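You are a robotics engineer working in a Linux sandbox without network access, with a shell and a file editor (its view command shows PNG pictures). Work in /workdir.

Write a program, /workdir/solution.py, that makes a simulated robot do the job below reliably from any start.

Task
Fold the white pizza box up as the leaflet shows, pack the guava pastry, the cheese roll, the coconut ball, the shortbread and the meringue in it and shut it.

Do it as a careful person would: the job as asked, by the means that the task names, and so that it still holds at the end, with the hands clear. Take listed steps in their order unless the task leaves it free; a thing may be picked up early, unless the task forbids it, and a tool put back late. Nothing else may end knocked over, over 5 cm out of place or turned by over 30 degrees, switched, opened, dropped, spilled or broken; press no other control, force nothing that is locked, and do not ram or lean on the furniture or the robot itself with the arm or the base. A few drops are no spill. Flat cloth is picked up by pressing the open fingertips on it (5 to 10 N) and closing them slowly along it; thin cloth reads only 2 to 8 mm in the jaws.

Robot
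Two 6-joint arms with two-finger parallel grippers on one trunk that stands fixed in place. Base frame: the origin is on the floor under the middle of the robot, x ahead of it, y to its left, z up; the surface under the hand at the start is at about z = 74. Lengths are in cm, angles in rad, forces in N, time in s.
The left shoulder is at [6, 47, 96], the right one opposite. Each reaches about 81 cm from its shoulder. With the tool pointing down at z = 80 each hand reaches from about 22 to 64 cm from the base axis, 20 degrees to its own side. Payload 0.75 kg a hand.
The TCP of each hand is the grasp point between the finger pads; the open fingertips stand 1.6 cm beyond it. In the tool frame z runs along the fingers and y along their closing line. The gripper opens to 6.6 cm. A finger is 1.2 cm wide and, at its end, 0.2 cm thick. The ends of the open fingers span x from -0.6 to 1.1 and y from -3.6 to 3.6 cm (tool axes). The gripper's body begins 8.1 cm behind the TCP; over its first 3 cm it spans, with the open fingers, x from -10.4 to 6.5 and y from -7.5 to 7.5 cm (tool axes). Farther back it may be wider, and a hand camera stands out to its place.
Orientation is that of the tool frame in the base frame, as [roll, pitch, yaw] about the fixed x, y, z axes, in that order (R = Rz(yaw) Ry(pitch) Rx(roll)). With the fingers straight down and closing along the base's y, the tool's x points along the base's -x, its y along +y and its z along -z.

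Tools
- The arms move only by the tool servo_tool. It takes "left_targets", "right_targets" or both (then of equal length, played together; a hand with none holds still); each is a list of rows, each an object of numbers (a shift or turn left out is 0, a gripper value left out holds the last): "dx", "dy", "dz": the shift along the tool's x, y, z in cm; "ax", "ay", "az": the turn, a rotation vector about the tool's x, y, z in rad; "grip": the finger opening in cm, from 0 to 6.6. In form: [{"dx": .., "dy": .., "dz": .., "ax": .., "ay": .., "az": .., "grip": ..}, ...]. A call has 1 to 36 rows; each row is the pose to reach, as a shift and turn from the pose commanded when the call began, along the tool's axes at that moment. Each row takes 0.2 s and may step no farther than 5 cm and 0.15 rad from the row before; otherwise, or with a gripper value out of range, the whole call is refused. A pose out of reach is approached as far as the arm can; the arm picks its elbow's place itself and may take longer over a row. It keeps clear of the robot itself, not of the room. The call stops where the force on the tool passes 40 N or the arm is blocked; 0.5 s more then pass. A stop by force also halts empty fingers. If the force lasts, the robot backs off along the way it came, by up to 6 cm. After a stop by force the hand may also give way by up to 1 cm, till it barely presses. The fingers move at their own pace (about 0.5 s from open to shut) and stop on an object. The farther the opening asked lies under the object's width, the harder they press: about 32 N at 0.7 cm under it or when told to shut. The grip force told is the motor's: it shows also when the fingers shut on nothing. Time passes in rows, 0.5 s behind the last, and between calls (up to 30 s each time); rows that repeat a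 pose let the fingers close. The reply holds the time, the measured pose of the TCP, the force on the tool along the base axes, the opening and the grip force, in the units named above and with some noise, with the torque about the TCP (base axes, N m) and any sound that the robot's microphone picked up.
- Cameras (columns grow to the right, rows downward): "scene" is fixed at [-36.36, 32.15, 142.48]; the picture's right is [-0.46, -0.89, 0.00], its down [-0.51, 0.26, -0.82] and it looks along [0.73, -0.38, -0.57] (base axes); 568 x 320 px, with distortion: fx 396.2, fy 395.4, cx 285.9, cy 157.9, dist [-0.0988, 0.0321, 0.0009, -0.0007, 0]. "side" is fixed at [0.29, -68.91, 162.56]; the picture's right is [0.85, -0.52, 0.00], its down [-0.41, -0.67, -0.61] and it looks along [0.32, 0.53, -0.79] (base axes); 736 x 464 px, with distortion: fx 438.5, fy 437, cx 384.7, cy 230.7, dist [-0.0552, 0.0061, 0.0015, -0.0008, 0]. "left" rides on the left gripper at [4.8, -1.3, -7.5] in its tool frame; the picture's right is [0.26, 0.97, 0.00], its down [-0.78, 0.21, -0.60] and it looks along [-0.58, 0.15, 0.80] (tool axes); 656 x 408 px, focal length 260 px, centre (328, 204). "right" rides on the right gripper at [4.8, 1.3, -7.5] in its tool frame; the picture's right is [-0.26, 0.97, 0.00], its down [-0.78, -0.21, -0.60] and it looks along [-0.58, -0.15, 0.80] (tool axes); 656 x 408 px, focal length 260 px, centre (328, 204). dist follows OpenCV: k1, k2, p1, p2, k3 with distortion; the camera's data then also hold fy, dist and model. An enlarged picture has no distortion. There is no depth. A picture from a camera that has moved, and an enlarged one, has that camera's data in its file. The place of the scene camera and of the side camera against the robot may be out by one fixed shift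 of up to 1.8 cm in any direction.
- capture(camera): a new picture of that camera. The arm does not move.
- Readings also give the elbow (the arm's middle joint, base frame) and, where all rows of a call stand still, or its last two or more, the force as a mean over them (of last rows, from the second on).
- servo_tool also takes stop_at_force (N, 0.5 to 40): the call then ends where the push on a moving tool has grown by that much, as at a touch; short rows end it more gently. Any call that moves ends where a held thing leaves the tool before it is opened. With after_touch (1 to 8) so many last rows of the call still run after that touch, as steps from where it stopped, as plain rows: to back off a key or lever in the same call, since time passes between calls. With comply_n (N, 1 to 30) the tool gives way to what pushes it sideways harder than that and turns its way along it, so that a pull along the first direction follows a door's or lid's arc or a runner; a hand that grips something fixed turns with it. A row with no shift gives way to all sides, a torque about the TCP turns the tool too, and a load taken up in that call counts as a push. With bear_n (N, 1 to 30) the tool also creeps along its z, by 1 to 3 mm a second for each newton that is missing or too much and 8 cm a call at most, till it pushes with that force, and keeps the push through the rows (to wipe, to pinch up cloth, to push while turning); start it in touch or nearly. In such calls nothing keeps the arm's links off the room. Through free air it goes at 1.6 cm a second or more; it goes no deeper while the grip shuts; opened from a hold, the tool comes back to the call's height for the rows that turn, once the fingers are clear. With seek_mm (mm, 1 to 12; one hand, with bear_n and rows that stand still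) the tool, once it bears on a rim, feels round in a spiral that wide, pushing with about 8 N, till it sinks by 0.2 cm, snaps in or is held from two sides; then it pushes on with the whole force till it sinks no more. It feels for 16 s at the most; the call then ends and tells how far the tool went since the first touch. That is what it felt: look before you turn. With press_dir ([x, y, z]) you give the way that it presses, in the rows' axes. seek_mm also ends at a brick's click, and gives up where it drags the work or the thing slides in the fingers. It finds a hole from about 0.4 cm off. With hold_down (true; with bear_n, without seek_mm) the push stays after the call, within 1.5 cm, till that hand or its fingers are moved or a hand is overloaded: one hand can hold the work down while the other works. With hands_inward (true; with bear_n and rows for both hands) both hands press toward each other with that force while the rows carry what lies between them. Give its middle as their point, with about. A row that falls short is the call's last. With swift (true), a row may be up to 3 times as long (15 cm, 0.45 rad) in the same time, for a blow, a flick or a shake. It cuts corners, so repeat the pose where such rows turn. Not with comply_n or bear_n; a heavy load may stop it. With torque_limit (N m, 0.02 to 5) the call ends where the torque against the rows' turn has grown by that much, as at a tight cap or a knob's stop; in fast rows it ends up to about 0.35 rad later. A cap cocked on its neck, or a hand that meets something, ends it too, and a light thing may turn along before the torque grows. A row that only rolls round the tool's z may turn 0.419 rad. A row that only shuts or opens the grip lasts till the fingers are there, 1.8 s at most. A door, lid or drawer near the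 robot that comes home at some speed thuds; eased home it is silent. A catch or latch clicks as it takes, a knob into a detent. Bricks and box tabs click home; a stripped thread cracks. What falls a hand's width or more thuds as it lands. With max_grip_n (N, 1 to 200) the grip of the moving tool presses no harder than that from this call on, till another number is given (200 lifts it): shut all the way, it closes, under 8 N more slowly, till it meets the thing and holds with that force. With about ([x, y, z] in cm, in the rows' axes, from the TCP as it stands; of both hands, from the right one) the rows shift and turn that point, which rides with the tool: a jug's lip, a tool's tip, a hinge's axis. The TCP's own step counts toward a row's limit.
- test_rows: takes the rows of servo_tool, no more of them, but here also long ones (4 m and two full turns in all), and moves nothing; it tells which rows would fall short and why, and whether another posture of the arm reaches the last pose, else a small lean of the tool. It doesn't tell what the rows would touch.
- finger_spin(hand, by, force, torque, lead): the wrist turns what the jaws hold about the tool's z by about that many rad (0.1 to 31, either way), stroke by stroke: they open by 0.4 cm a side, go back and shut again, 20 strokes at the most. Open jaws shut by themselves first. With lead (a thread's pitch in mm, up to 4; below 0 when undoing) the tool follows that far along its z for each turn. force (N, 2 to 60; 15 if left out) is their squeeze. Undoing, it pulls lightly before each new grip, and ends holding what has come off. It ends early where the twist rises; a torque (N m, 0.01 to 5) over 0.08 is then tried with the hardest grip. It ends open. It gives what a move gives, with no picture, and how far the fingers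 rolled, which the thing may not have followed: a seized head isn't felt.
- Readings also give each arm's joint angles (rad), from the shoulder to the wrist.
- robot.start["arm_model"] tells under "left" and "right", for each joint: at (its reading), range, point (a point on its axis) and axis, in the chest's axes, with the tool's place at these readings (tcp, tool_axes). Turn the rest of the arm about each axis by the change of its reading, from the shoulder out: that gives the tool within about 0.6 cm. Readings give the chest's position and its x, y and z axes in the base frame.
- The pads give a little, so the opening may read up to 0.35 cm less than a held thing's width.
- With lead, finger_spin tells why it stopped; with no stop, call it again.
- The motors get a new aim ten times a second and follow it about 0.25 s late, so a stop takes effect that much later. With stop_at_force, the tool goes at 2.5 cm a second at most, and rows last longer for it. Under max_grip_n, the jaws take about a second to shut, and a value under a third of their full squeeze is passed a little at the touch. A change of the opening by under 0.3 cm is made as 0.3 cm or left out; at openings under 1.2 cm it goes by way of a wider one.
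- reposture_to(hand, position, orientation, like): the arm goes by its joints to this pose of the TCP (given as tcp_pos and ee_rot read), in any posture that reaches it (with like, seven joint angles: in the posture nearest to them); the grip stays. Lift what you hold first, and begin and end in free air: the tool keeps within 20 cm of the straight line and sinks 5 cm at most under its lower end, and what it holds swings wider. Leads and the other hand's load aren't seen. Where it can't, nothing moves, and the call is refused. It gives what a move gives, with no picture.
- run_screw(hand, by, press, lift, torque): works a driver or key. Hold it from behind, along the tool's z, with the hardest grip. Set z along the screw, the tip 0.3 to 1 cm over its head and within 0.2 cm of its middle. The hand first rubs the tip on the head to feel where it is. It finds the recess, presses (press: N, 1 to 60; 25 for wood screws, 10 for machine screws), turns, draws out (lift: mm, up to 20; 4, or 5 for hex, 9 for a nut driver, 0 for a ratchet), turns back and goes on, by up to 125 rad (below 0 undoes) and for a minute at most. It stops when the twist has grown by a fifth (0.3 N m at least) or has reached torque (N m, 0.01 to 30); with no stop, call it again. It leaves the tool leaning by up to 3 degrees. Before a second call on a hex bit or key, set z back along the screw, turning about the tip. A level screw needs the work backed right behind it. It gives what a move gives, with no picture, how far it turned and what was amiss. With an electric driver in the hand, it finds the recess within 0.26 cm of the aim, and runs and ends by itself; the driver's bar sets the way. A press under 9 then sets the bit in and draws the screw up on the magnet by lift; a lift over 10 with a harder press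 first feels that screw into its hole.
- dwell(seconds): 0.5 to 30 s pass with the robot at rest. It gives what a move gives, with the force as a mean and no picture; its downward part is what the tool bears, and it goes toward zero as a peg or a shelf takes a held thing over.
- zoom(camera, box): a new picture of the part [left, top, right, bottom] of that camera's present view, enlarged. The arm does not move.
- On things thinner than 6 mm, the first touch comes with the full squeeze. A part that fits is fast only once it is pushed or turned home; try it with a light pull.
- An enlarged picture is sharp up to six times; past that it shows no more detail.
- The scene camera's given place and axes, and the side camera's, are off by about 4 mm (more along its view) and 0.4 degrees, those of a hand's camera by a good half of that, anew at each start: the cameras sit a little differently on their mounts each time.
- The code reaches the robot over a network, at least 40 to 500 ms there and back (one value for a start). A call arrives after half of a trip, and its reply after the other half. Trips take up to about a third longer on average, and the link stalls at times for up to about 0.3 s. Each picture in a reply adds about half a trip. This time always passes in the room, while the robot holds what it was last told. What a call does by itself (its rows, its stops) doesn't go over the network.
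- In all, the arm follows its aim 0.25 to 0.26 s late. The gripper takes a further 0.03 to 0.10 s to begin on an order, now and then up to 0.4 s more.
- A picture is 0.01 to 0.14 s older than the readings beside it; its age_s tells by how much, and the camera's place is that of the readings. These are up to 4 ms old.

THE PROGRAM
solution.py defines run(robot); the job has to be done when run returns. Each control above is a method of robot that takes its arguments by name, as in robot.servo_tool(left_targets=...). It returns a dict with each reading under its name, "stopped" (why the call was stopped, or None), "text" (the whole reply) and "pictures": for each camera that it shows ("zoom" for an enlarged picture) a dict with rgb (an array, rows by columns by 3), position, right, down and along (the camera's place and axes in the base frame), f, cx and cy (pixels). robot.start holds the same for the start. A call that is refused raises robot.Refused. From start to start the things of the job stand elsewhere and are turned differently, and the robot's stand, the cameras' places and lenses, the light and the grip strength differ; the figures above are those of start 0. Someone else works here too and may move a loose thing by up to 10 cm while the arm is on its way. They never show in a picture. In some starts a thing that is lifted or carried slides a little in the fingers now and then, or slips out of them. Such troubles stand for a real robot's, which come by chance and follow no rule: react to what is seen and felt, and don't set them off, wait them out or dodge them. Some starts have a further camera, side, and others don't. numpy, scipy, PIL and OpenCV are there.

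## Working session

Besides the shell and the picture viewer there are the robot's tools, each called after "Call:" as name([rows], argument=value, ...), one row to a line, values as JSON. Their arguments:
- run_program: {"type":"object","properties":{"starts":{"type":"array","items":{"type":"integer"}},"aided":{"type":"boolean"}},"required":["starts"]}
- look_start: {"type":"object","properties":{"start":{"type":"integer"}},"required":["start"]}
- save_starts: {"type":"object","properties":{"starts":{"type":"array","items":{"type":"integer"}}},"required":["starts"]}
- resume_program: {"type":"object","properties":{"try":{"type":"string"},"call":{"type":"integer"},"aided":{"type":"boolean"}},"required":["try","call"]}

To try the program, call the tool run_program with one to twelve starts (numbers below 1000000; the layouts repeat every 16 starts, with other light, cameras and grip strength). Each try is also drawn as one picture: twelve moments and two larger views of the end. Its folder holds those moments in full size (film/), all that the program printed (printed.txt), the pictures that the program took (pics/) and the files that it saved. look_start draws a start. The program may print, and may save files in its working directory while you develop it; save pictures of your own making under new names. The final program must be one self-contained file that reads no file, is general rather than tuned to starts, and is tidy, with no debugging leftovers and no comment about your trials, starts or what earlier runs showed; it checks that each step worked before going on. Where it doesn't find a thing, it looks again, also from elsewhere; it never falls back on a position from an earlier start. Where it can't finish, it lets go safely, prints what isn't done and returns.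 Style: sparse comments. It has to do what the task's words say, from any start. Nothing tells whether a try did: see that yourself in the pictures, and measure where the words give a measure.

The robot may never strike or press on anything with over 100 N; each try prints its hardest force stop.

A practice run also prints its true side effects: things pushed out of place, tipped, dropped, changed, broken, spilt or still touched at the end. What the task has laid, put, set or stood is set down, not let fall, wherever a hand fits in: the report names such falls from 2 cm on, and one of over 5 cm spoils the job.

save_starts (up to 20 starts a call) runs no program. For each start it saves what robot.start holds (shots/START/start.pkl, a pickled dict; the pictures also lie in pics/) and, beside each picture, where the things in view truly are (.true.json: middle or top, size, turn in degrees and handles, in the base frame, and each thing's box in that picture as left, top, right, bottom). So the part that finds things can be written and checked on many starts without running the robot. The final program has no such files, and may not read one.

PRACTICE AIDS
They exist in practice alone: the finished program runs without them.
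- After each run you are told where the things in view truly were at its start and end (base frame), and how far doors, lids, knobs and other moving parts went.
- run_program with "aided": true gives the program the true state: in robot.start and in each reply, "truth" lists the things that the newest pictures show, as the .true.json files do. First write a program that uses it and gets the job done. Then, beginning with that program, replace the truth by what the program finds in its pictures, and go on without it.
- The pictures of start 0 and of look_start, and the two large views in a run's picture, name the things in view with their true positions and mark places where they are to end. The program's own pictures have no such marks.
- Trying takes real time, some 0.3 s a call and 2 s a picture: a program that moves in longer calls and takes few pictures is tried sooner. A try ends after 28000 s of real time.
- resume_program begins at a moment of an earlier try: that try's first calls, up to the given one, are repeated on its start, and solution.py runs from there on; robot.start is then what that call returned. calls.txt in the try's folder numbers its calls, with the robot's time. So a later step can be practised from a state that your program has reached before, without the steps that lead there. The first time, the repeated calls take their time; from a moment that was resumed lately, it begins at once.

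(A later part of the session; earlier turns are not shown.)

```bash
cd /workdir; cat dev/model.py dev/arm.py dev/rig.py
```

```text
import numpy as np
import cv2
from scipy.spatial.transform import Rotation as Rot

THICK = 0.28
UP = np.array([0.0, 0.0, 1.0])


def rv(v):
    return Rot.from_rotvec(v).as_matrix()


def rvec(R):
    return Rot.from_matrix(R).as_rotvec()


def frame(R=np.eye(3), p=(0, 0, 0)):
    T = np.eye(4)
    T[:3, :3], T[:3, 3] = R, p
    return T


def apply(T, P):
    return np.asarray(P, float) @ T[:3, :3].T + T[:3, 3]


def turn_about(point, vec):
    R = rv(vec)
    return frame(R, np.asarray(point, float) - R @ np.asarray(point, float))


def both(half):
    return half + [(-x, y) for x, y in half[::-1]]


def make_panels():
    """name: (parent, point on the crease, way the panel lies from it, flat outline)"""
    p = {
        'base': (None, (0, 0), (0, 1), both([(11.15, -9.65), (11.15, 9.65)])),
        'front': ('base', (0, 9.65), (0, 1), both([(11.25, 9.65), (11.25, 14.45)])),
        'top': ('front', (0, 14.45), (0, 1), both([(10.87, 14.45), (10.85, 15.14)])),
        'inner': ('top', (0, 15.14), (0, 1), both([(10.85, 15.14), (10.55, 19.72)])),
        'back': ('base', (0, -9.65), (0, -1), both([(11.15, -14.45), (11.15, -9.65)])),
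        'lid': ('back', (0, -14.45), (0, -1), both([(10.7, -32.78), (10.7, -14.45)])),
        'flap': ('lid', (0, -32.78), (0, -1), both([(9.03, -36.9), (10.22, -32.78)])),
    }
    wing = [(10.7, -32.22), (14.7, -30.7), (14.7, -19.55), (13.95, -18.0), (13.1, -16.75),
            (12.25, -15.85), (11.45, -15.3), (10.7, -15.12)]
    front_ear = [(11.45, 9.32), (15.73, 9.32), (15.73, 13.27), (14.7, 15.3), (11.45, 15.3)]
    back_ear = [(11.45, -14.95), (14.75, -14.95), (15.73, -12.95), (15.73, -9.32), (11.45, -9.32)]
    side = [(11.15, -9.38), (15.95, -9.38), (15.95, 9.38), (11.15, 9.38)]
    for s, n in ((1, '+'), (-1, '-')):
        def put(poly):
            return [(s * x, y) for x, y in poly[::s]]
        p['side' + n] = ('base', (s * 11.15, 0), (s, 0), put(side))
        p['fear' + n] = ('side' + n, (s * 13.6, 9.32), (0, 1), put(front_ear))
        p['bear' + n] = ('side' + n, (s * 13.6, -9.32), (0, -1), put(back_ear))
        p['wing' + n] = ('lid', (s * 10.65, -23.6), (s, 0), put(wing))
    return p


PANELS = make_panels()
SLOTS = [[(s * x, y) for x, y in [(4.34, 8.75), (4.34, 9.2), (7.96, 9.2), (7.96, 8.75)][::s]]
         for s in (1, -1)]


def panel_frames(folds):
    """Where each panel's flat coordinates lie in the box frame, for folds in degrees."""
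    F = {'base': frame(p=(0, 0, THICK / 2))}
    for name, (parent, point, way, _) in PANELS.items():
        if parent:
            axis = np.array([way[1], -way[0], 0.0]) * np.radians(folds.get(name, 0.0))
            F[name] = F[parent] @ turn_about((*point, 0), axis)
    return F


def make_prisms():
    out = {}
    for name, (_, _, _, poly) in PANELS.items():
        a = np.array(poly)
        d = np.roll(a, -1, 0) - a
        n = np.c_[d[:, 1], -d[:, 0], 0 * d[:, 0]] / np.linalg.norm(d, axis=1)[:, None]
        out[name] = (np.vstack([UP, -UP, n]), np.r_[THICK / 2, THICK / 2, (n[:, :2] * a).sum(1)])
    return out


PRISMS = make_prisms()


def cast(F, eye, rays):
    """Depth, panel number and face normal where each ray meets the box."""
    depth = np.full(len(rays), np.inf)
    which = np.full(len(rays), -1)
    face = np.zeros(len(rays), int)
    normal = np.zeros((len(rays), 3))
    for k, (name, (n, d)) in enumerate(PRISMS.items()):
        n = n @ F[name][:3, :3].T
        gap = d + n @ (F[name][:3, 3] - eye)
        rate = rays @ n.T
        t = gap / np.where(abs(rate) < 1e-9, 1e-9, rate)
        entry = np.where(rate < 0, t, -np.inf)
        near, far = entry.max(1), np.where(rate >= 0, t, np.inf).min(1)
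        hit = (near < far) & (near > 0) & (near < depth)
        depth[hit], which[hit], face[hit] = near[hit], k, entry.argmax(1)[hit]
        normal[hit] = n[face[hit]]
    return depth, which, face, normal


def make_samples(step=0.45):
    names, pts, outs, slot = [], [], [], []
    polys = [(n, v[3], False) for n, v in PANELS.items()] + [('base', s, True) for s in SLOTS]
    for name, poly, is_slot in polys:
        a = np.array(poly)
        for p, q in zip(a, np.roll(a, -1, 0)):
            length = np.linalg.norm(q - p)
            n = max(1, int(length / step))
            for u in (np.arange(n) + 0.5) / n:
                names.append(name)
                pts.append([*(p + u * (q - p)), 0])
                outs.append([(q - p)[1] / length, -(q - p)[0] / length, 0])
                slot.append(is_slot)
    index = np.array([list(PANELS).index(n) for n in names])
    return index, np.array(pts), np.array(outs), np.array(slot)


S_PANEL, S_POINT, S_OUT, S_SLOT = make_samples()


class View:
    """A picture with its camera; pose is the camera's frame (right, down, along)."""

    def __init__(self, pic):
        self.rgb = np.asarray(pic['rgb'])
        self.h, self.w = self.rgb.shape[:2]
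        self.K = np.array([[pic['f'], 0, pic['cx'] - 0.5],
                           [0, pic.get('fy', pic['f']), pic['cy'] - 0.5], [0, 0, 1.0]])
        self.dist = np.array(pic['dist'] if pic.get('dist') is not None else np.zeros(5), float)
        axes = np.c_[pic['right'], pic['down'], pic['along']]
        self.pose = frame(Rot.from_matrix(axes).as_matrix(), pic['position'])

    def project(self, pose, P):
        Q = (np.asarray(P, float) - pose[:3, 3]) @ pose[:3, :3]
        z = np.maximum(Q[..., 2], 1e-3)
        x, y = Q[..., 0] / z, Q[..., 1] / z
        k1, k2, p1, p2, k3 = self.dist
        r = np.minimum(x * x + y * y, 2.0)
        g = 1 + r * (k1 + r * (k2 + r * k3))
        x, y = x * g + 2 * p1 * x * y + p2 * (r + 2 * x * x), y * g + p1 * (r + 2 * y * y) + 2 * p2 * x * y
        return np.stack([self.K[0, 2] + self.K[0, 0] * x, self.K[1, 2] + self.K[1, 1] * y], -1)

    def rays(self, pose, uv):
        xy = cv2.undistortPoints(np.asarray(uv, float).reshape(-1, 1, 2), self.K, self.dist)[:, 0]
        d = np.c_[xy, np.ones(len(xy))] @ pose[:3, :3].T
        return d / np.linalg.norm(d, axis=1)[:, None]

    def inside(self, uv, margin=2):
        return ((uv[..., 0] >= margin) & (uv[..., 0] < self.w - 1 - margin)
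                & (uv[..., 1] >= margin) & (uv[..., 1] < self.h - 1 - margin))


def place_samples(F, index, local):
    M = np.array([F[n] for n in PANELS])[index]
    return np.einsum('nij,nj->ni', M[:, :3, :3], local) + M[:, :3, 3]


def visible_edges(view, pose, folds):
    """Edge points of the faces that the camera sees: panel, flat place, pixel, normal, kind."""
    F = panel_frames(folds)
    eye = pose[:3, 3]
    facing = np.array([np.sign((eye - F[n][:3, 3]) @ F[n][:3, 2]) for n in PANELS])
    local = S_POINT + np.outer(facing[S_PANEL], UP) * THICK / 2
    P = place_samples(F, S_PANEL, local)
    uv = view.project(pose, P)
    along = view.project(pose, place_samples(F, S_PANEL, local + 0.05 * np.cross(UP, S_OUT))) - uv
    out = view.project(pose, place_samples(F, S_PANEL, local + 0.05 * S_OUT)) - uv
    n = np.c_[along[:, 1], -along[:, 0]] / (np.linalg.norm(along, axis=1)[:, None] + 1e-9)
    n *= np.sign((n * out).sum(1))[:, None]
    keep = np.flatnonzero(view.inside(uv) & ((P - eye) @ pose[:3, 2] > 2))
    if not len(keep):
        return S_PANEL[keep], local[keep], uv[keep], n[keep], keep
    _, which, face, normal = cast(F, eye, view.rays(pose, uv[keep] - 1.2 * n[keep]))
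    d1, _, face1, normal1 = cast(F, eye, view.rays(pose, uv[keep] + 1.2 * n[keep]))
    d2, _, _, _ = cast(F, eye, view.rays(pose, uv[keep] + (2 + view.K[0, 0] * THICK / np.linalg.norm(P[keep] - eye, axis=1))[:, None] * n[keep]))
    own = (which == S_PANEL[keep]) & (face < 2)
    behind = d1 - np.linalg.norm(P[keep] - eye, axis=1)
    free = np.isinf(d1) | ((face1 >= 2) & np.isinf(d2)) | S_SLOT[keep]
    step = (behind > 1.0) | (face1 >= 2)
    bend = (normal * normal1).sum(1) < 0.8
    kind = np.where(free, 0, np.where(step, 1, np.where(bend, 2, -1)))
    ok = own & (kind >= 0)
    keep = keep[ok]
    return S_PANEL[keep], local[keep], uv[keep], n[keep], kind[ok]
from model import *

TABLE = 74.0
TIP = np.array([0.3, 0.0, 1.6])
DOWN = np.diag([-1.0, 1.0, -1.0])
JOINTS = [0, 1, 3, 4, 5, 6]
STIFFNESS = 100 * np.array([74.0, 230, 222, 47, 170, 10])
MOUNT = {'left': frame(rv([-0.543, -0.418, 1.264]), [4.76, -1.258, -7.504]),
         'right': frame(rv([-0.448, -0.582, 1.760]), [4.775, 1.262, -7.464])}


def inv(T):
    return frame(T[:3, :3].T, -T[:3, :3].T @ T[:3, 3])


def gap(A, B):
    """Shift and turn that take pose A to pose B, in the outer frame's axes."""
    return np.r_[B[:3, 3] - A[:3, 3], rvec(B[:3, :3] @ A[:3, :3].T)]


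def nudge(T, d):
    return frame(rv(d[3:]) @ T[:3, :3], T[:3, 3] + d[:3])


class Arm:
    """Kinematics of one arm. Poses are those of the point between the fingertips."""

    def __init__(self, side, start):
        m = start['arm_model'][side]
        chest = frame(np.array(start['chest axes']).T, start['chest position'])
        self.side = side
        self.at = np.array(m['at'])[JOINTS]
        self.range = np.array(m['range'])[JOINTS]
        self.point = apply(chest, np.array(m['point'])[JOINTS])
        self.axis = np.array(m['axis'])[JOINTS] @ chest[:3, :3].T
        self.axis /= np.linalg.norm(self.axis, axis=1)[:, None]
        self.cross = [np.cross(np.eye(3), a) for a in self.axis]
        self.home = chest @ frame(Rot.from_matrix(np.array(m['tool_axes']).T).as_matrix(), m['tcp'])
        self.cal = np.zeros(15)
        self.band = np.radians([0.2, 0.55, 0.5, 0.25, 0.2, 0.35])
        self.bias = np.zeros(6)
        self.doubt = np.tile(np.diag(np.radians([0.4, 0.15]) ** 2), (6, 1, 1))
        self.read(start)
        self.settle()
        self.grip = self.opening

    def settle(self):
        """Take the reading as the command, as the robot does after a stop."""
        self.aim, self.sent = self.q.copy(), self.chain(self.q)[0]
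        self.way, self.push, self.led = np.zeros(6), np.zeros(6), np.zeros(6)
        self.doubt[:, 0, 0] += np.radians(0.4) ** 2

    def lead(self, q, push):
        """How far the joints' commands must lie ahead for a force and torque at the tips."""
        if not push.any():
            return np.zeros(6)
        T, J, _ = self.chain(q)
        return J.T @ np.r_[push[:3], push[3:] + np.cross(T[:3, :3] @ TIP, push[:3])] / STIFFNESS

    def chain(self, q):
        R, p = np.eye(3), np.zeros(3)
        axes, points = np.zeros((6, 3)), np.zeros((6, 3))
        for i, a in enumerate(q - self.at):
            axes[i], points[i] = R @ self.axis[i], R @ self.point[i] + p
            K = self.cross[i]
            R = R @ (np.eye(3) + np.sin(a) * K + (1 - np.cos(a)) * K @ K)
            p = points[i] - R @ self.point[i]
        T = frame(R, p) @ self.home
        return T, np.vstack([np.cross(axes, T[:3, 3] - points).T, axes.T]), points

    def invert(self, T, q, steps=12):
        for _ in range(steps):
            now, J, _ = self.chain(q)
            e = gap(now, T) * [1, 1, 1, 20, 20, 20]
            if e @ e < 1e-5:
                break
            J = J * np.array([1, 1, 1, 20, 20, 20])[:, None]
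            step = np.linalg.solve(J.T @ J + 0.05 * np.eye(6), J.T @ e)
            q = q + step / max(1.0, abs(step).max() / 0.4)
        return q, np.linalg.norm(e)

    def read(self, reply):
        s = self.side
        T = frame(Rot.from_euler('xyz', reply[s + '_ee_rot']).as_matrix(), reply[s + '_tcp_pos'])
        joints = np.array(reply[s + '_joint angles'])[JOINTS]
        self.q = (joints + self.invert(T, joints)[0]) / 2
        self.opening = reply[s + '_opening']
        self.force = np.array(reply[s + '_wrist_force'])

    def tool(self, q, cal=None):
        cal = self.cal if cal is None else cal
        return frame(p=cal[12:]) @ self.chain(q + cal[:6])[0]

    def camera(self, cal=None):
        cal = self.cal if cal is None else cal
        return self.tool(self.q, cal) @ nudge(MOUNT[self.side], np.r_[cal[6:9], cal[9:12]])

    def pose(self, q=None):
        return self.tool(self.q if q is None else q) @ frame(p=TIP)

    def solve(self, T, q, steps=12):
        q, miss = self.invert(frame(p=-self.cal[12:]) @ T @ frame(p=-TIP), q + self.cal[:6], steps)
        return q - self.cal[:6], miss

    def allows(self, q):
        return bool((q > self.range[:, 0] + 0.04).all() and (q < self.range[:, 1] - 0.04).all() and q[2] > 0.36 and q[4] > 0.17)

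    def posture(self, T):
        """Joint angles for a pose with the elbow up and the wrist not flipped, or None."""
        wrist = T[:3, 3] - 21.6 * T[:3, 2] - self.point[1]
        swing = np.arctan2(wrist[1], wrist[0]) * np.sign(self.axis[0][2])
        q = np.array([swing, 0.3, 1.3, 0.0, 1.5, 0.0])
        q[5] = rvec(self.pose(q)[:3, :3].T @ T[:3, :3])[2]
        q, miss = self.solve(T, q, 40)
        q[5] = (q[5] + np.pi) % (2 * np.pi) - np.pi
        return q if miss < 0.1 and self.allows(q) else None
from arm import *
import time

FOLDS = [n for n in PANELS if n != 'base']
CAL = {'right': slice(0, 15), 'left': slice(15, 30)}
CAM = {'scene': slice(30, 36), 'side': slice(36, 42)}
BOX, FOLD = slice(42, 45), slice(45, 45 + len(FOLDS))


def sample(img, uv):
    uv = uv.astype(np.float32)
    return cv2.remap(img, uv[..., 0], uv[..., 1], cv2.INTER_LINEAR, borderMode=cv2.BORDER_REPLICATE)


def finger_edges(opening):
    rows = []
    a, b = np.array([0.8, opening / 2 + 0.015, 1.6]), np.array([-0.21, opening / 2 + 0.015, 1.6])
    for s in (1, -1):
        for p, d, u in ((a, b - a, np.linspace(0.25, 0.75, 6)),
                        (b, [-1.747, 0.471, -5], np.linspace(0.08, 0.85, 14)),
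                        (a + [0, 0.15, 0], [0.989, 2.234, -5], np.linspace(0.08, 0.6, 12))):
            rows.append(np.c_[p + np.outer(u, d), np.tile(d, (len(u), 1))] * [1, s, 1, 1, s, 1])
    return np.vstack(rows)


def finger_mask(view, mount, opening):
    mask = np.zeros((view.h, view.w), np.uint8)
    for s in (1, -1):
        pts = [(x, s * (opening / 2 + y), z) for z, xs, ys in
               ((1.6, (-0.21, 0.8), (0, 0.2)), (-3.0, (-1.85, 1.75), (0.4, 2.3)),
                (-5.0, (-2.7, 2.5), (0.6, 3.1)), (-7.5, (-2.7, 2.0), (0.6, 3.1)))
               for x in xs for y in ys]
        uv = np.clip(view.project(mount, pts), -3000, 3000)
        cv2.fillConvexPoly(mask, cv2.convexHull(uv.astype(np.int32)), 1)
    return cv2.dilate(mask, np.ones((7, 7), np.uint8))


class Edges:
    """Edge strengths of a picture along given normals."""

    def __init__(self, view, mask=None):
        rgb = cv2.GaussianBlur(view.rgb.astype(np.float32), (0, 0), 0.7)
        white = rgb.min(2)
        top = np.percentile(white, 98)
        self.view = view
        self.white = (white / top).astype(np.float32)
        self.hidden = (np.zeros_like(white) if mask is None else mask).astype(np.float32)
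        dark = (rgb.max(2) < 0.3 * top).astype(np.uint8)
        dark = cv2.morphologyEx(dark, cv2.MORPH_OPEN, np.ones((7, 7), np.uint8))
        self.hidden = np.maximum(self.hidden, cv2.dilate(dark, np.ones((3, 3), np.uint8)))

    def profile(self, uv, n, kind, reach):
        s = np.arange(-reach - 2, reach + 2.01, 0.5)
        pts = uv[:, None] + s[None, :, None] * n[:, None]
        w = sample(self.white, pts)
        inner, outer = w[:, 2:-6], w[:, 6:-2]
        g = (inner - outer) / np.maximum(np.maximum(inner, outer), 0.4)
        g = np.where(kind[:, None] == 0, g, abs(g) * 2)
        seen = (sample(self.hidden, pts[:, 4:-4]) < 0.1) & self.view.inside(pts[:, 4:-4])
        return s[4:-4], np.where(seen & (w[:, :-8] > 0.3), np.minimum(g, 0.35) + 0.05 * g, 0), seen

    def match(self, uv, n, kind, reach):
        s, g, seen = self.profile(uv, n, kind, reach)
        k = np.clip((g * np.exp(-0.5 * (s / reach) ** 2)).argmax(1), 1, len(s) - 2)
        r = np.arange(len(k))
        wide = sample(self.white, uv[:, None] + (s[k][:, None] + np.arange(-2.5, 2.6, 0.5))[..., None] * n[:, None])
        slope = wide[:, :-1] - wide[:, 1:]
        slope = np.maximum(slope * np.sign(slope[:, 3:7].sum(1))[:, None], 0) ** 2 + 1e-9
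        off = s[k] + slope @ np.arange(-2.25, 2.3, 0.5) / slope.sum(1)
        return off, g[r, k] > 0.08, seen[:, len(s) // 2]


class Rig:
    def __init__(self, robot):
        self.robot = robot
        self.arms = {s: Arm(s, robot.start) for s in CAL}
        self.x = np.zeros(FOLD.stop)
        arm = [0.02, 0.01, 0.01, 0.06, 0.06, 0.06] + [0.2] * 3 + [0.004] * 3
        self.P = np.diag(np.square(arm + [0.01, 0.01, 0.3] + arm + [1.0, 1.0, 0.3]
                                   + ([1.5] * 3 + [0.008] * 3) * 2 + [1.5, 1.5, 0.05] + [0.1] * len(FOLDS)))
        self.reply = robot.start

    def box(self, x=None):
        bx, by, turn = (self.x if x is None else x)[BOX]
        return frame(rv([0, 0, turn]), [bx, by, TABLE])

    @property
    def folds(self):
        return dict(zip(FOLDS, self.x[FOLD]))

    def expect(self, name, angle, spread):
        i = FOLD.start + FOLDS.index(name)
        self.x[i] = angle
        self.P[i, :] = self.P[:, i] = 0
        self.P[i, i] = spread ** 2

    def loosen(self, shift, turn):
        self.P[BOX, BOX] += np.diag([shift, shift, turn]) ** 2

    def store(self, x, P):
        self.x, self.P = x, (P + P.T) / 2
        for s, arm in self.arms.items():
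            arm.cal = x[CAL[s]]

    def eye(self, camera, view, x):
        if camera in CAL:
            return inv(self.box(x)) @ self.arms[camera].camera(x[CAL[camera]])
        return inv(self.box(x)) @ nudge(view.pose, x[CAM[camera]])

    def picture(self, camera):
        return View(self.robot.capture(camera=camera)['pictures'][camera])

    def hidden(self, camera, view):
        if camera not in CAL:
            return np.zeros((view.h, view.w), np.uint8)
        arm = self.arms[camera]
        return finger_mask(view, nudge(MOUNT[camera], arm.cal[6:12]), arm.opening)

    def fit_mount(self, side, view):
        arm, part = self.arms[side], slice(CAL[side].start + 6, CAL[side].start + 12)
        E = finger_edges(arm.opening)
        value = cv2.GaussianBlur(view.rgb.astype(np.float32).max(2), (0, 0), 0.6)
        d, prior = self.x[part].copy(), np.linalg.inv(self.P[part, part])
        for reach in (16, 8, 4, 3):
            def pixels(d, pts=E[:, :3]):
                return view.project(nudge(MOUNT[side], d), pts)
            uv = pixels(d)
            t = pixels(d, E[:, :3] + 0.01 * E[:, 3:]) - uv
            n = np.c_[t[:, 1], -t[:, 0]] / np.linalg.norm(t, axis=1)[:, None]
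            core = np.repeat(pixels(d, [[0, s * (arm.opening / 2 + 0.5), -1] for s in (1, -1)]), len(E) // 2, 0)
            n *= np.sign(((uv - core) * n).sum(1))[:, None]
            s = np.arange(-reach - 1, reach + 1.01, 0.25)
            p = sample(value, uv[:, None] + s[None, :, None] * n[:, None])
            g = np.where(p[:, :-8] < 110, p[:, 8:] - p[:, :-8], 0)
            ok = (g.max(1) > 30) & view.inside(uv)
            target = uv + s[4:-4][g.argmax(1)][:, None] * n
            for _ in range(3):
                e = ((pixels(d) - target) * n).sum(1)
                J = np.stack([((pixels(d + h) - pixels(d)) * n).sum(1) / 1e-4 for h in 1e-4 * np.eye(6)], 1)
                scale = max(0.6, reach / 5)
                w = ok / (scale ** 2 + e ** 2) * 0.3
                H = J.T @ (J * w[:, None]) + prior
                d = d - np.linalg.solve(H, J.T @ (w * e) + prior @ (d - self.x[part]))
        if (ok & (abs(e) < 1)).sum() < 30:
            return False
        self.x[part] = d
        self.P[part, part] = np.linalg.inv(H) + np.diag([0.03] * 3 + [0.0] * 3) ** 2
        self.store(self.x, self.P)
        return True

    def fit(self, camera, view, guess, reaches):
        """Fit the box to one picture; gives the new state, its covariance and the match."""
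        edges = Edges(view, self.hidden(camera, view))
        pose0, folds0 = self.eye(camera, view, self.x), guess[FOLD]
        m = 6 + len(FOLDS)
        G = np.zeros((m, len(self.x)))
        G[6:, FOLD] = np.eye(len(FOLDS))
        for i in np.r_[CAL.get(camera) or CAM[camera], BOX]:
            x = self.x.copy()
            x[i] += 1e-5
            G[:6, i] = gap(pose0, self.eye(camera, view, x)) / 1e-5
        S = G @ self.P @ G.T + np.diag([0.04] * 3 + [0.0015] * 3 + [0.3] * len(FOLDS)) ** 2
        prior = np.linalg.inv(S)
        y = np.r_[gap(pose0, self.eye(camera, view, guess)), 0 * folds0]
        free = list(range(6)) + [i for i in range(6, m) if S[i, i] > 0.5]

        def unpack(y):
            return nudge(pose0, y[:6]), dict(zip(FOLDS, folds0 + y[6:]))

        for reach in reaches:
            index, local, uv, n, kind = visible_edges(view, *unpack(y))
            if len(index) < 10:
                return None
            off, found, seen = edges.match(uv, n, kind, reach)
            target = uv + off[:, None] * n

            def misfit(y):
                pose, folds = unpack(y)
                return ((view.project(pose, place_samples(panel_frames(folds), index, local)) - target) * n).sum(1)

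            e = misfit(y)
            J = np.zeros((len(e), m))
            for i in free:
                J[:, i] = (misfit(y + 1e-4 * np.eye(m)[i]) - e) / 1e-4
            scale, step = max(0.7, reach / 4), np.zeros(m)
            for _ in range(5):
                w = found * np.where(kind == 0, 0.3, 0.15) / (1 + ((e + J @ step) / scale) ** 2) ** 2 / scale ** 2
                H = J.T @ (J * w[:, None]) + prior
                step = -np.linalg.solve(H, J.T @ (w * e) + prior @ y)
            y, e = y + step, e + J @ step
        gain = self.P @ G.T @ prior
        good = found & (abs(e) < 1.5)
        outline = seen & (kind == 0)
        missed, there = (np.bincount(index[k], minlength=len(PANELS)) for k in (outline & ~good, outline))
        return dict(missing=[list(PANELS)[i] for i in np.argsort(-missed) if i and missed[i] > max(5, 0.45 * there[i])],
                    x=np.r_[self.x[:FOLD.start], folds0] + gain @ y, P=self.P - gain @ (S - np.linalg.inv(H)) @ gain.T,
                    score=good.sum() - 1.5 * (seen & ~good).sum() - y @ prior @ y / 2,
                    count=int(good.sum()), share=(good & outline).sum() / max(1, outline.sum()),
                    surprise=float(y @ prior @ y), pose=unpack(y)[0], folds=unpack(y)[1])

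    def plan(self, arm, path, speed=2.5, spin=0.11):
        """Rows of joint angles, opening and push through (pose, opening[, push]) points."""
        rows, q, last, grip, push = [], arm.aim, arm.pose(arm.aim), arm.grip, arm.push
        for T, opening, *more in path:
            d = gap(last, T)
            load = more[0] if more else np.zeros(6)
            opening = grip if opening is None else opening
            n = max(1, int(np.ceil(max(np.linalg.norm(d[:3]) / speed, np.linalg.norm(d[3:]) / spin,
                                       np.linalg.norm((load - push)[:3]) / 7) - 0.01)))
            u0 = 0.0
            for end in np.arange(1, n + 1) / n:
                while u0 < end:
                    u = end
                    ahead, miss = arm.solve(nudge(last, d * u), q)
                    parts = np.ceil(abs(ahead - q).max() / (1.6 * spin))
                    if parts > 1:
                        u = u0 + (end - u0) / parts
                        ahead, miss = arm.solve(nudge(last, d * u), q)
                    if miss > 0.1 or not arm.allows(ahead) or len(rows) > 400:
                        raise OutOfReach(f'{arm.side} hand: {T[:3, 3].round(1)}')
                    q, u0 = ahead, u
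                    rows.append((q, grip + (opening - grip) * u, push + (load - push) * u))
            last, grip, push = T, opening, load
        return rows

    def send(self, plans, **options):
        """Play joint rows, leading each joint by its friction band and by the push wanted."""
        total = max(len(p) for p in plans.values())
        for first in range(0, total, 34):
            targets, last = {}, {}
            for side, rows in plans.items():
                arm, out, before = self.arms[side], [], np.eye(4)
                for k in range(first, min(first + 34, total)):
                    q, grip, push = rows[min(k, len(rows) - 1)]
                    lead = arm.lead(q, push)
                    arm.way = np.clip(arm.way + (q + lead - arm.aim - arm.led) / np.radians(0.15), -1, 1)
                    T = arm.chain(q + lead + arm.bias + arm.band * arm.way)[0]
                    arm.aim, arm.grip, arm.push, arm.led = q, grip, push, lead
                    d = gap(np.eye(4), inv(arm.sent) @ T)
                    step = gap(before, frame(rv(d[3:]), d[:3]))
                    step /= max(1.0, np.linalg.norm(step[:3]) / 4.9, np.linalg.norm(step[3:]) / 0.147)
                    before = nudge(before, step)
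                    d, T = gap(np.eye(4), before), arm.sent @ before
                    out.append(dict(zip(('dx', 'dy', 'dz', 'ax', 'ay', 'az', 'grip'),
                                        map(float, [*d, np.clip(grip, 0, 6.6)]))))
                targets[side + '_targets'], last[side] = out + out[-1:], T
            self.reply = self.robot.servo_tool(**targets, **options)
            for side, arm in self.arms.items():
                arm.read(self.reply)
                arm.sent = last.get(side, arm.sent)
            if self.reply['stopped'] or 'out of reach' in self.reply['text']:
                for side in plans:
                    self.arms[side].settle()
                return False
        return True

    def move(self, side, path, speed=2.5, spin=0.11, **options):
        return self.send({side: self.plan(self.arms[side], path, speed, spin)}, **options)

    def route(self, side, poses, opening=None):
        """Straight lines through free air, the wrist turning within its range."""
        arm = self.arms[side]
        path, q = [], arm.aim
        for T in poses:
            goal = arm.posture(T)
            if goal is None:
                raise OutOfReach(f'{side} hand: {T[:3, 3].round(1)}')
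            p0 = arm.pose(q)[:3, 3]
            n = int(abs(goal - q)[3:].max() / 0.5) + 1
            for u in np.arange(1, n + 1) / n:
                path.append((frame(arm.pose(q + u * (goal - q))[:3, :3], p0 + u * (T[:3, 3] - p0)), opening))
            q = goal
        return path

    def travel(self, side, poses, opening=None, speed=3.8):
        ok = self.move(side, self.route(side, poses, opening), speed, 0.125)
        if ok:
            self.learn(side)
        return ok

    def learn(self, side):
        """In free air, what is left between aim and reading is the servo's own error."""
        arm = self.arms[side]
        for j in range(6):
            h = np.array([1.0, arm.way[j]])
            P = arm.doubt[j] + np.diag(np.radians([0.08, 0.02]) ** 2)
            gain = P @ h / (h @ P @ h + np.radians(0.12) ** 2)
            arm.bias[j], arm.band[j] = [arm.bias[j], arm.band[j]] + gain * (arm.aim[j] - arm.q[j])
            arm.doubt[j] = P - np.outer(gain, h @ P)
        arm.band = np.clip(arm.band, 0.001, 0.02)

    def error(self, side):
        arm = self.arms[side]
        return gap(arm.pose(arm.aim), arm.pose())


class OutOfReach(Exception):
    pass
```

```bash
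cd /workdir; cat dev/scene.py dev/hands.py
```

```text
from rig import *

CELL = 0.5
GRID = np.stack(np.meshgrid(np.arange(5, 90, CELL), np.arange(-100, 60, CELL), indexing='ij'), -1)


def balanced(view):
    """The picture scaled so that the white card reads 1 in each colour."""
    rgb = cv2.GaussianBlur(view.rgb.astype(np.float32), (0, 0), 1.0)
    low = rgb.min(2)
    bright = (low > np.percentile(low, 90)) & (low < 250)
    return rgb / np.maximum(np.median(rgb[bright], 0) if bright.sum() > 500 else np.full(3, 255.0), 60)


def surfaces(view):
    """Masks of white card and of the bare teal table."""
    r, g, b = np.moveaxis(balanced(view), 2, 0)
    low, high = np.minimum(np.minimum(r, g), b), np.maximum(np.maximum(r, g), b)
    return (low > 0.55) & (low > 0.82 * high), (g > 0.17) & (r < 0.8 * g) & (b < 1.16 * g) & (b > 0.75 * g)


def on_table(view, pose, masks, z=TABLE):
    """Picture masks laid out on the table's grid."""
    P = np.dstack([GRID, np.full(GRID.shape[:2], z)])
    uv = view.project(pose, P)
    seen = view.inside(uv) & ((P - pose[:3, 3]) @ pose[:3, 2] > 3)
    return [seen & (sample(m.astype(np.float32), uv) > 0.5) for m in masks]


def locate(rig, camera, view, turns):
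    """Best place and turn for the box's outline in one picture, and how well it matches."""
    pose, box = rig.box() @ rig.eye(camera, view, rig.x), rig.box()
    white, _ = surfaces(view)
    free = ~rig.hidden(camera, view).astype(bool)
    white, free = on_table(view, pose, [white & free, free])
    vote = np.pad(np.where(white, 1.0, -1.0) * free, 100).astype(np.float32)
    F, eye, best = panel_frames(rig.folds), pose[:3, 3], (-np.inf,)
    for turn in turns:
        shape = np.zeros((201, 201), np.uint8)
        for name, (_, _, _, poly) in PANELS.items():
            P = apply(box @ frame(rv(UP * turn)) @ F[name], np.c_[poly, np.zeros(len(poly))])
            P = eye + (P - eye) * ((eye[2] - TABLE) / np.maximum(eye[2] - P[:, 2:], 3))
            cv2.fillPoly(shape, [np.round((P - box[:3, 3])[:, 1::-1] / CELL + 100).astype(np.int32)], 1)
        outer, inner = (cv2.morphologyEx(shape, op, np.ones((7, 7), np.uint8)) for op in (cv2.MORPH_DILATE, cv2.MORPH_ERODE))
        weight = (0.3 * shape + 2.0 * shape - inner - outer).astype(np.float32)
        score = cv2.matchTemplate(vote, weight, cv2.TM_CCORR) * (GRID[..., 0] < 60)
        i = np.unravel_index(score.argmax(), score.shape)
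        best = max(best, (score[i] * CELL ** 2, *GRID[i], rig.x[BOX][2] + turn))
    return np.array(best[1:]), best[0]
from scene import *

WIDE = 6.6
PLATFORM = (18.6, 92.5)
BODY = np.array([(x, y, z) for x, y in ((-4.0, 7.5), (-4.0, -7.5), (3.0, 7.5), (3.0, -7.5), (6.0, 2.5), (6.0, -2.5))
                 for z in (-9.7, -12.7)] + [(x, y, -20.0) for x in (-3.5, 3.5) for y in (-3.5, 3.5)]
                + [(-10.7, y, z) for y in (-2.4, 2.4) for z in (-11.5, -16.0)])


class Unfinished(Exception):
    pass


def upright(yaw=0.0, lean=0.0, toward=90.0):
    """Hand pointing down, turned by yaw; its top leans toward a compass direction (degrees)."""
    way = np.array([np.cos(np.radians(toward)), np.sin(np.radians(toward)), 0])
    return rv(np.cross(UP, way) * np.radians(lean)) @ rv(UP * np.radians(yaw)) @ DOWN


def raised(T, by):
    return frame(p=by * UP) @ T


def box_at(place):
    return frame(rv(UP * place[2]), [*place[:2], TABLE])


def off_platform(T):
    P = apply(T, BODY)
    return bool(((P[:, 0] > PLATFORM[0]) | (P[:, 2] > PLATFORM[1])).all())


class Hands(Rig):
    """Moving about over the table and keeping track of the box."""

    def __init__(self, robot):
        super().__init__(robot)
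        self.shots = []
        self.mounted = set()

    def note(self, tag, side='right'):
        pass

    def reaches(self, side, T):
        return off_platform(T) and self.arms[side].posture(T) is not None

    def hop(self, side, T, opening=None, height=8.0):
        """Go to a pose by way of a height that clears the box's walls."""
        arm = self.arms[side]
        now = arm.pose(arm.aim)
        far = np.linalg.norm(gap(now, T) * [1, 1, 0, 4, 4, 4]) > 1.5
        before = [raised(now, TABLE + height - now[2, 3])] * bool(far and now[2, 3] < TABLE + height - 1.2)
        after = [raised(T, TABLE + height - T[2, 3])] * bool(far and T[2, 3] < TABLE + height - 1.2)
        before, after = ([P for P in (raised(V, -by) for V in via for by in (0, 1.5, 3, 6, 12)) if arm.posture(P) is not None][:1]
                         for via in (before, after))
        for _ in range(3):
            if self.travel(side, before + after + [T], opening):
                return
            self.move(side, [(raised(arm.pose(arm.aim), 4), None)])
            before = []
        raise Unfinished(f'the {side} hand is blocked')

    def shot(self, side):
        view = self.picture(side)
        if side not in self.mounted and self.arms[side].opening > 6 and self.fit_mount(side, view):
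            self.mounted.add(side)
        return view

    def best_fit(self, side, view, guesses, reaches=(24, 16, 10, 6, 4, 3)):
        """Fit from each of several guesses of the state and keep the one that matches best."""
        def best_of(guesses, reaches):
            return max(filter(None, (self.fit(side, view, x, reaches) for x in guesses)), key=lambda f: f['score'], default=None)

        best = best_of(guesses, reaches)
        missing = best['missing'][:2] if best and best['count'] > 30 and best['share'] > 0.4 else []
        for name in dict.fromkeys(n for m in missing for n in (m, PANELS[m][0]) if n != 'base'):
            if not best['missing']:
                break
            i, P = FOLD.start + FOLDS.index(name), self.P.copy()
            self.P[i, i] += 36
            rival = best_of([np.r_[best['x'][:i], a, best['x'][i + 1:]] for a in range(-5, 105, 12)], (12, 7, 4, 3))
            if rival and rival['count'] > best['count'] + 5 and rival['score'] > best['score'] + 12:
                best = rival
            else:
                self.P = P
        self.seen = (view, best)
        if best and best['count'] > 30 and best['share'] > 0.72 and best['surprise'] < 30:
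            self.store(best['x'], best['P'])
            return True
        return False

    def variants(self, part, values):
        out = [self.x.copy() for _ in values]
        for x, value in zip(out, values):
            x[part] = value
        return out

    def search(self, side, view, turn=45, moved=True):
        """Find the box anywhere in a picture."""
        x, P = self.x.copy(), self.P.copy()
        place, _ = locate(self, side, view, np.radians(np.arange(-turn, turn + 1, 3)))
        steps = [(0, 0, 0), (2, 0, 0.08), (-2, 0, -0.08), (0, 3, -0.08), (0, -3, 0.08), (2, -3, -0.12), (-2, 3, 0.12)]
        if moved:
            self.x[BOX] = place
            self.P[BOX, :] = self.P[:, BOX] = 0
            self.loosen(3, 0.1)
        if self.best_fit(side, view, self.variants(BOX, place + steps), (40, 24, 16, 10, 6, 4, 3)) \
                and self.seen[1]['count'] > 80:
            return True
        self.store(x, P)
        return False

    def overview(self, side='right'):
        """Look for the box from high up, from several places if need be."""
        for x, y, yaw in ((30, -28, 0), (36, -18, 0), (32, -42, 0), (38, -30, 90), (26, -15, 0)):
            self.hop('right', frame(upright(yaw), (x, y, TABLE + 29)), WIDE, 29)
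            if self.search('right', self.shot('right')):
                return
        raise Unfinished('the box is not to be seen')

    def see(self, side='right', guesses=({},), drift=1.0):
        """Update the box's place from the hand's camera; guesses are rival sets of changed folds."""
        view = self.shot(side)
        self.loosen(drift, 0.03 * drift)
        self.P[FOLD, FOLD] += np.diag([2.0 * (abs(a) > 2) for a in self.x[FOLD]])
        for name in guesses[0]:
            self.expect(name, guesses[0][name], 6)
        states = self.variants(FOLD, [list({**self.folds, **guess}.values()) for guess in guesses])
        if self.best_fit(side, view, states):
            return True
        shifts = [apply(self.box(), step)[:2] for step in ((2, 0, 0), (-2, 0, 0), (0, 2, 0), (0, -2, 0))]
        if self.best_fit(side, view, [np.r_[x[:BOX.start], shift, x[BOX.stop - 1:]] for x in states for shift in shifts]):
            return True
        if self.search(side, view, 21):
            return True
        self.overview()
        return False

    def stand_over(self, side, pose_of, opening=WIDE, height=8.0):
        """Go to a pose given in terms of the box, until a look confirms its place."""
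        for attempt in range(5):
            T = pose_of()
            self.hop(side, T, opening, height)
            close = self.see(side)
            if np.linalg.norm(gap(T, pose_of())[:3]) < 1.5 and (close or attempt):
                return None if close else self.hop(side, pose_of(), opening, height)
        raise Unfinished('the box does not stay in its place')

    def survey(self):
        """Find the box, learn the right arm's errors on it and map the free part of the table."""
        self.x[BOX] = 38, -25, 0
        self.overview()
        middle = np.array([np.clip(self.x[BOX][0], 36, 41), np.clip(self.x[BOX][1], -32, -22), TABLE])
        for offset, yaw, lean, toward in (((0, -8, 22), 0, 15, 180), ((2, -14, 17), 90, 0, 0), ((-6, 2, 11), 90, 25, -20),
                                          ((4, 14, 16), -90, 15, 150), ((-2, 6, 10), 0, 0, 0)):
            self.hop('right', frame(upright(yaw, lean, toward), middle + offset), WIDE)
            if self.see(drift=0.02):
                self.shots.append((self.seen[0], self.arms['right'].q.copy()))
            self.note('survey')
        self.map_table()

    def map_table(self):
        arm = self.arms['right']
        mount = nudge(MOUNT['right'], arm.cal[6:12])
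        free = np.zeros(GRID.shape[:2], np.uint8)
        for view, q in self.shots:
            free |= on_table(view, arm.tool(q) @ mount, [surfaces(view)[1] & ~finger_mask(view, mount, WIDE).astype(bool)])[0]
        self.shots = []
        rows = free[:, (GRID[0, :, 1] > -70) & (GRID[0, :, 1] < 0)].sum(1) > 12
        self.table_edge = GRID[rows.argmax(), 0, 0]
        free[GRID[..., 0] < self.table_edge + 2] = 1
        for poly in self.outline(self.x[BOX]):
            cv2.fillPoly(free, [np.round((poly - GRID[0, 0])[:, ::-1] / CELL).astype(np.int32)], 1)
        free = cv2.morphologyEx(free, cv2.MORPH_CLOSE, np.ones((3, 3), np.uint8))
        count, label, stats, _ = cv2.connectedComponentsWithStats(1 - free)
        blocked = (stats[:, cv2.CC_STAT_AREA] * CELL ** 2 > 120)[label] & (label > 0)
        self.room = cv2.distanceTransform((~blocked).astype(np.uint8), cv2.DIST_L2, 5) * CELL

    def outline(self, place):
        F, B = panel_frames(self.folds), box_at(place)
        return [apply(B @ F[n], np.c_[v[3], np.zeros(len(v[3]))])[:, :2] for n, v in PANELS.items()]

    def clearance(self, places):
        """Free table round the parts of the box that lie low, at each of these places."""
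        P = place_samples(panel_frames(self.folds), S_PANEL, S_POINT)
        P = P[P[:, 2] < 1.5][::3]
        c, s = np.cos(places[:, 2:]), np.sin(places[:, 2:])
        i = (places[:, :1] + c * P[:, 0] - s * P[:, 1] - GRID[0, 0, 0]) / CELL
        j = (places[:, 1:2] + s * P[:, 0] + c * P[:, 1] - GRID[0, 0, 1]) / CELL
        return self.room[np.clip(i.round().astype(int), 0, len(GRID) - 1),
                         np.clip(j.round().astype(int), 0, GRID.shape[1] - 1)].min(1)

    def let_go(self, side='right', opening=WIDE, by=6.5):
        arm = self.arms[side]
        T = arm.pose(arm.aim)
        self.move(side, [(T, opening), (raised(T, 0.5), opening), (raised(T, by), opening)])
        self.learn(side)

    def make_room(self, want, needs, margin=2.5):
        """Unless the hands reach all that they need to, bring the box to the nearest free place where they do."""
        def fits(place):
            return all(self.reaches(side, T) for side, T in needs(box_at(place)))

        for _ in range(4):
            if fits(self.x[BOX]):
                return True
            turns = np.radians([-8, -4, 0, 4, 8]) if max(self.folds['side+'], self.folds['side-']) > 55 else self.x[BOX][2:]
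            steps = np.stack(np.meshgrid(np.arange(-7, 7.1, 0.5), np.arange(-12, 12.1, 1.5), turns), -1).reshape(-1, 3)
            places = steps + [*want, 0]
            room = self.clearance(places)
            cost = np.linalg.norm(steps * [1, 0.4, 12], axis=1) + 2.5 * np.maximum(0, margin - room)
            order = [i for i in cost.argsort() if room[i] > 0.4 and places[i, 0] > self.table_edge + 7][:400]
            place = next((p for p in places[order] if fits(p) and fits(p - [0.5, 0, 0]) and fits(p + [0.5, -0.7, 0])), None)
            if place is None:
                return False
            self.shift_box(place)
        return fits(self.x[BOX])

    def shift_box(self, place):
        """Carry the box by a raised side, or drag it under the fingertips while it is flat."""
        holds = [frame(upright(90), (s * 11.5, y, 2.3)) for s, n in ((1, 'side+'), (-1, 'side-')) for y in (-3, 4)
                 if self.folds[n] > 55]
        hold = next((H for H in holds if self.reaches('right', self.box() @ H) and self.reaches('right', box_at(place) @ H)), None)
        if hold is None:
            place = np.r_[place[:2], self.x[BOX][2]]
            H = frame(upright(0), (3, 0, THICK))
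            self.stand_over('right', lambda: raised(self.box() @ H, 7))
            A, B = self.box() @ H, box_at(place) @ H
            way = (B - A)[:3, 3] / (np.linalg.norm((B - A)[:3, 3]) + 1e-6)
            down = np.r_[-12 * UP, 0, 0, 0]
            pull = down + np.r_[5 * way, 0, 0, 0]
            self.move('right', [(raised(A, 0.5), WIDE), (A, WIDE, down), (A, WIDE, pull), (B, WIDE, pull), (B, WIDE, down)], 1.5)
            self.let_go()
        else:
            self.stand_over('right', lambda: raised(self.box() @ hold, 5.5))
            A, B = self.box() @ hold, box_at(place) @ hold
            self.move('right', [(A, 3.5), (A, 2), (A, 1), (A, 0), (A, 0), (raised(A, 0.15), 0)], 2, max_grip_n=200)
            self.move('right', [(raised(B, 0.15), 0)], 1.5, 0.06)
            self.move('right', [(B, 1), (B, 2.5), (B, 4), (raised(B, 5.5), WIDE)])
            self.learn('right')
        self.x[BOX] = place
        self.note('shifted')
        self.see(drift=1.3)
```

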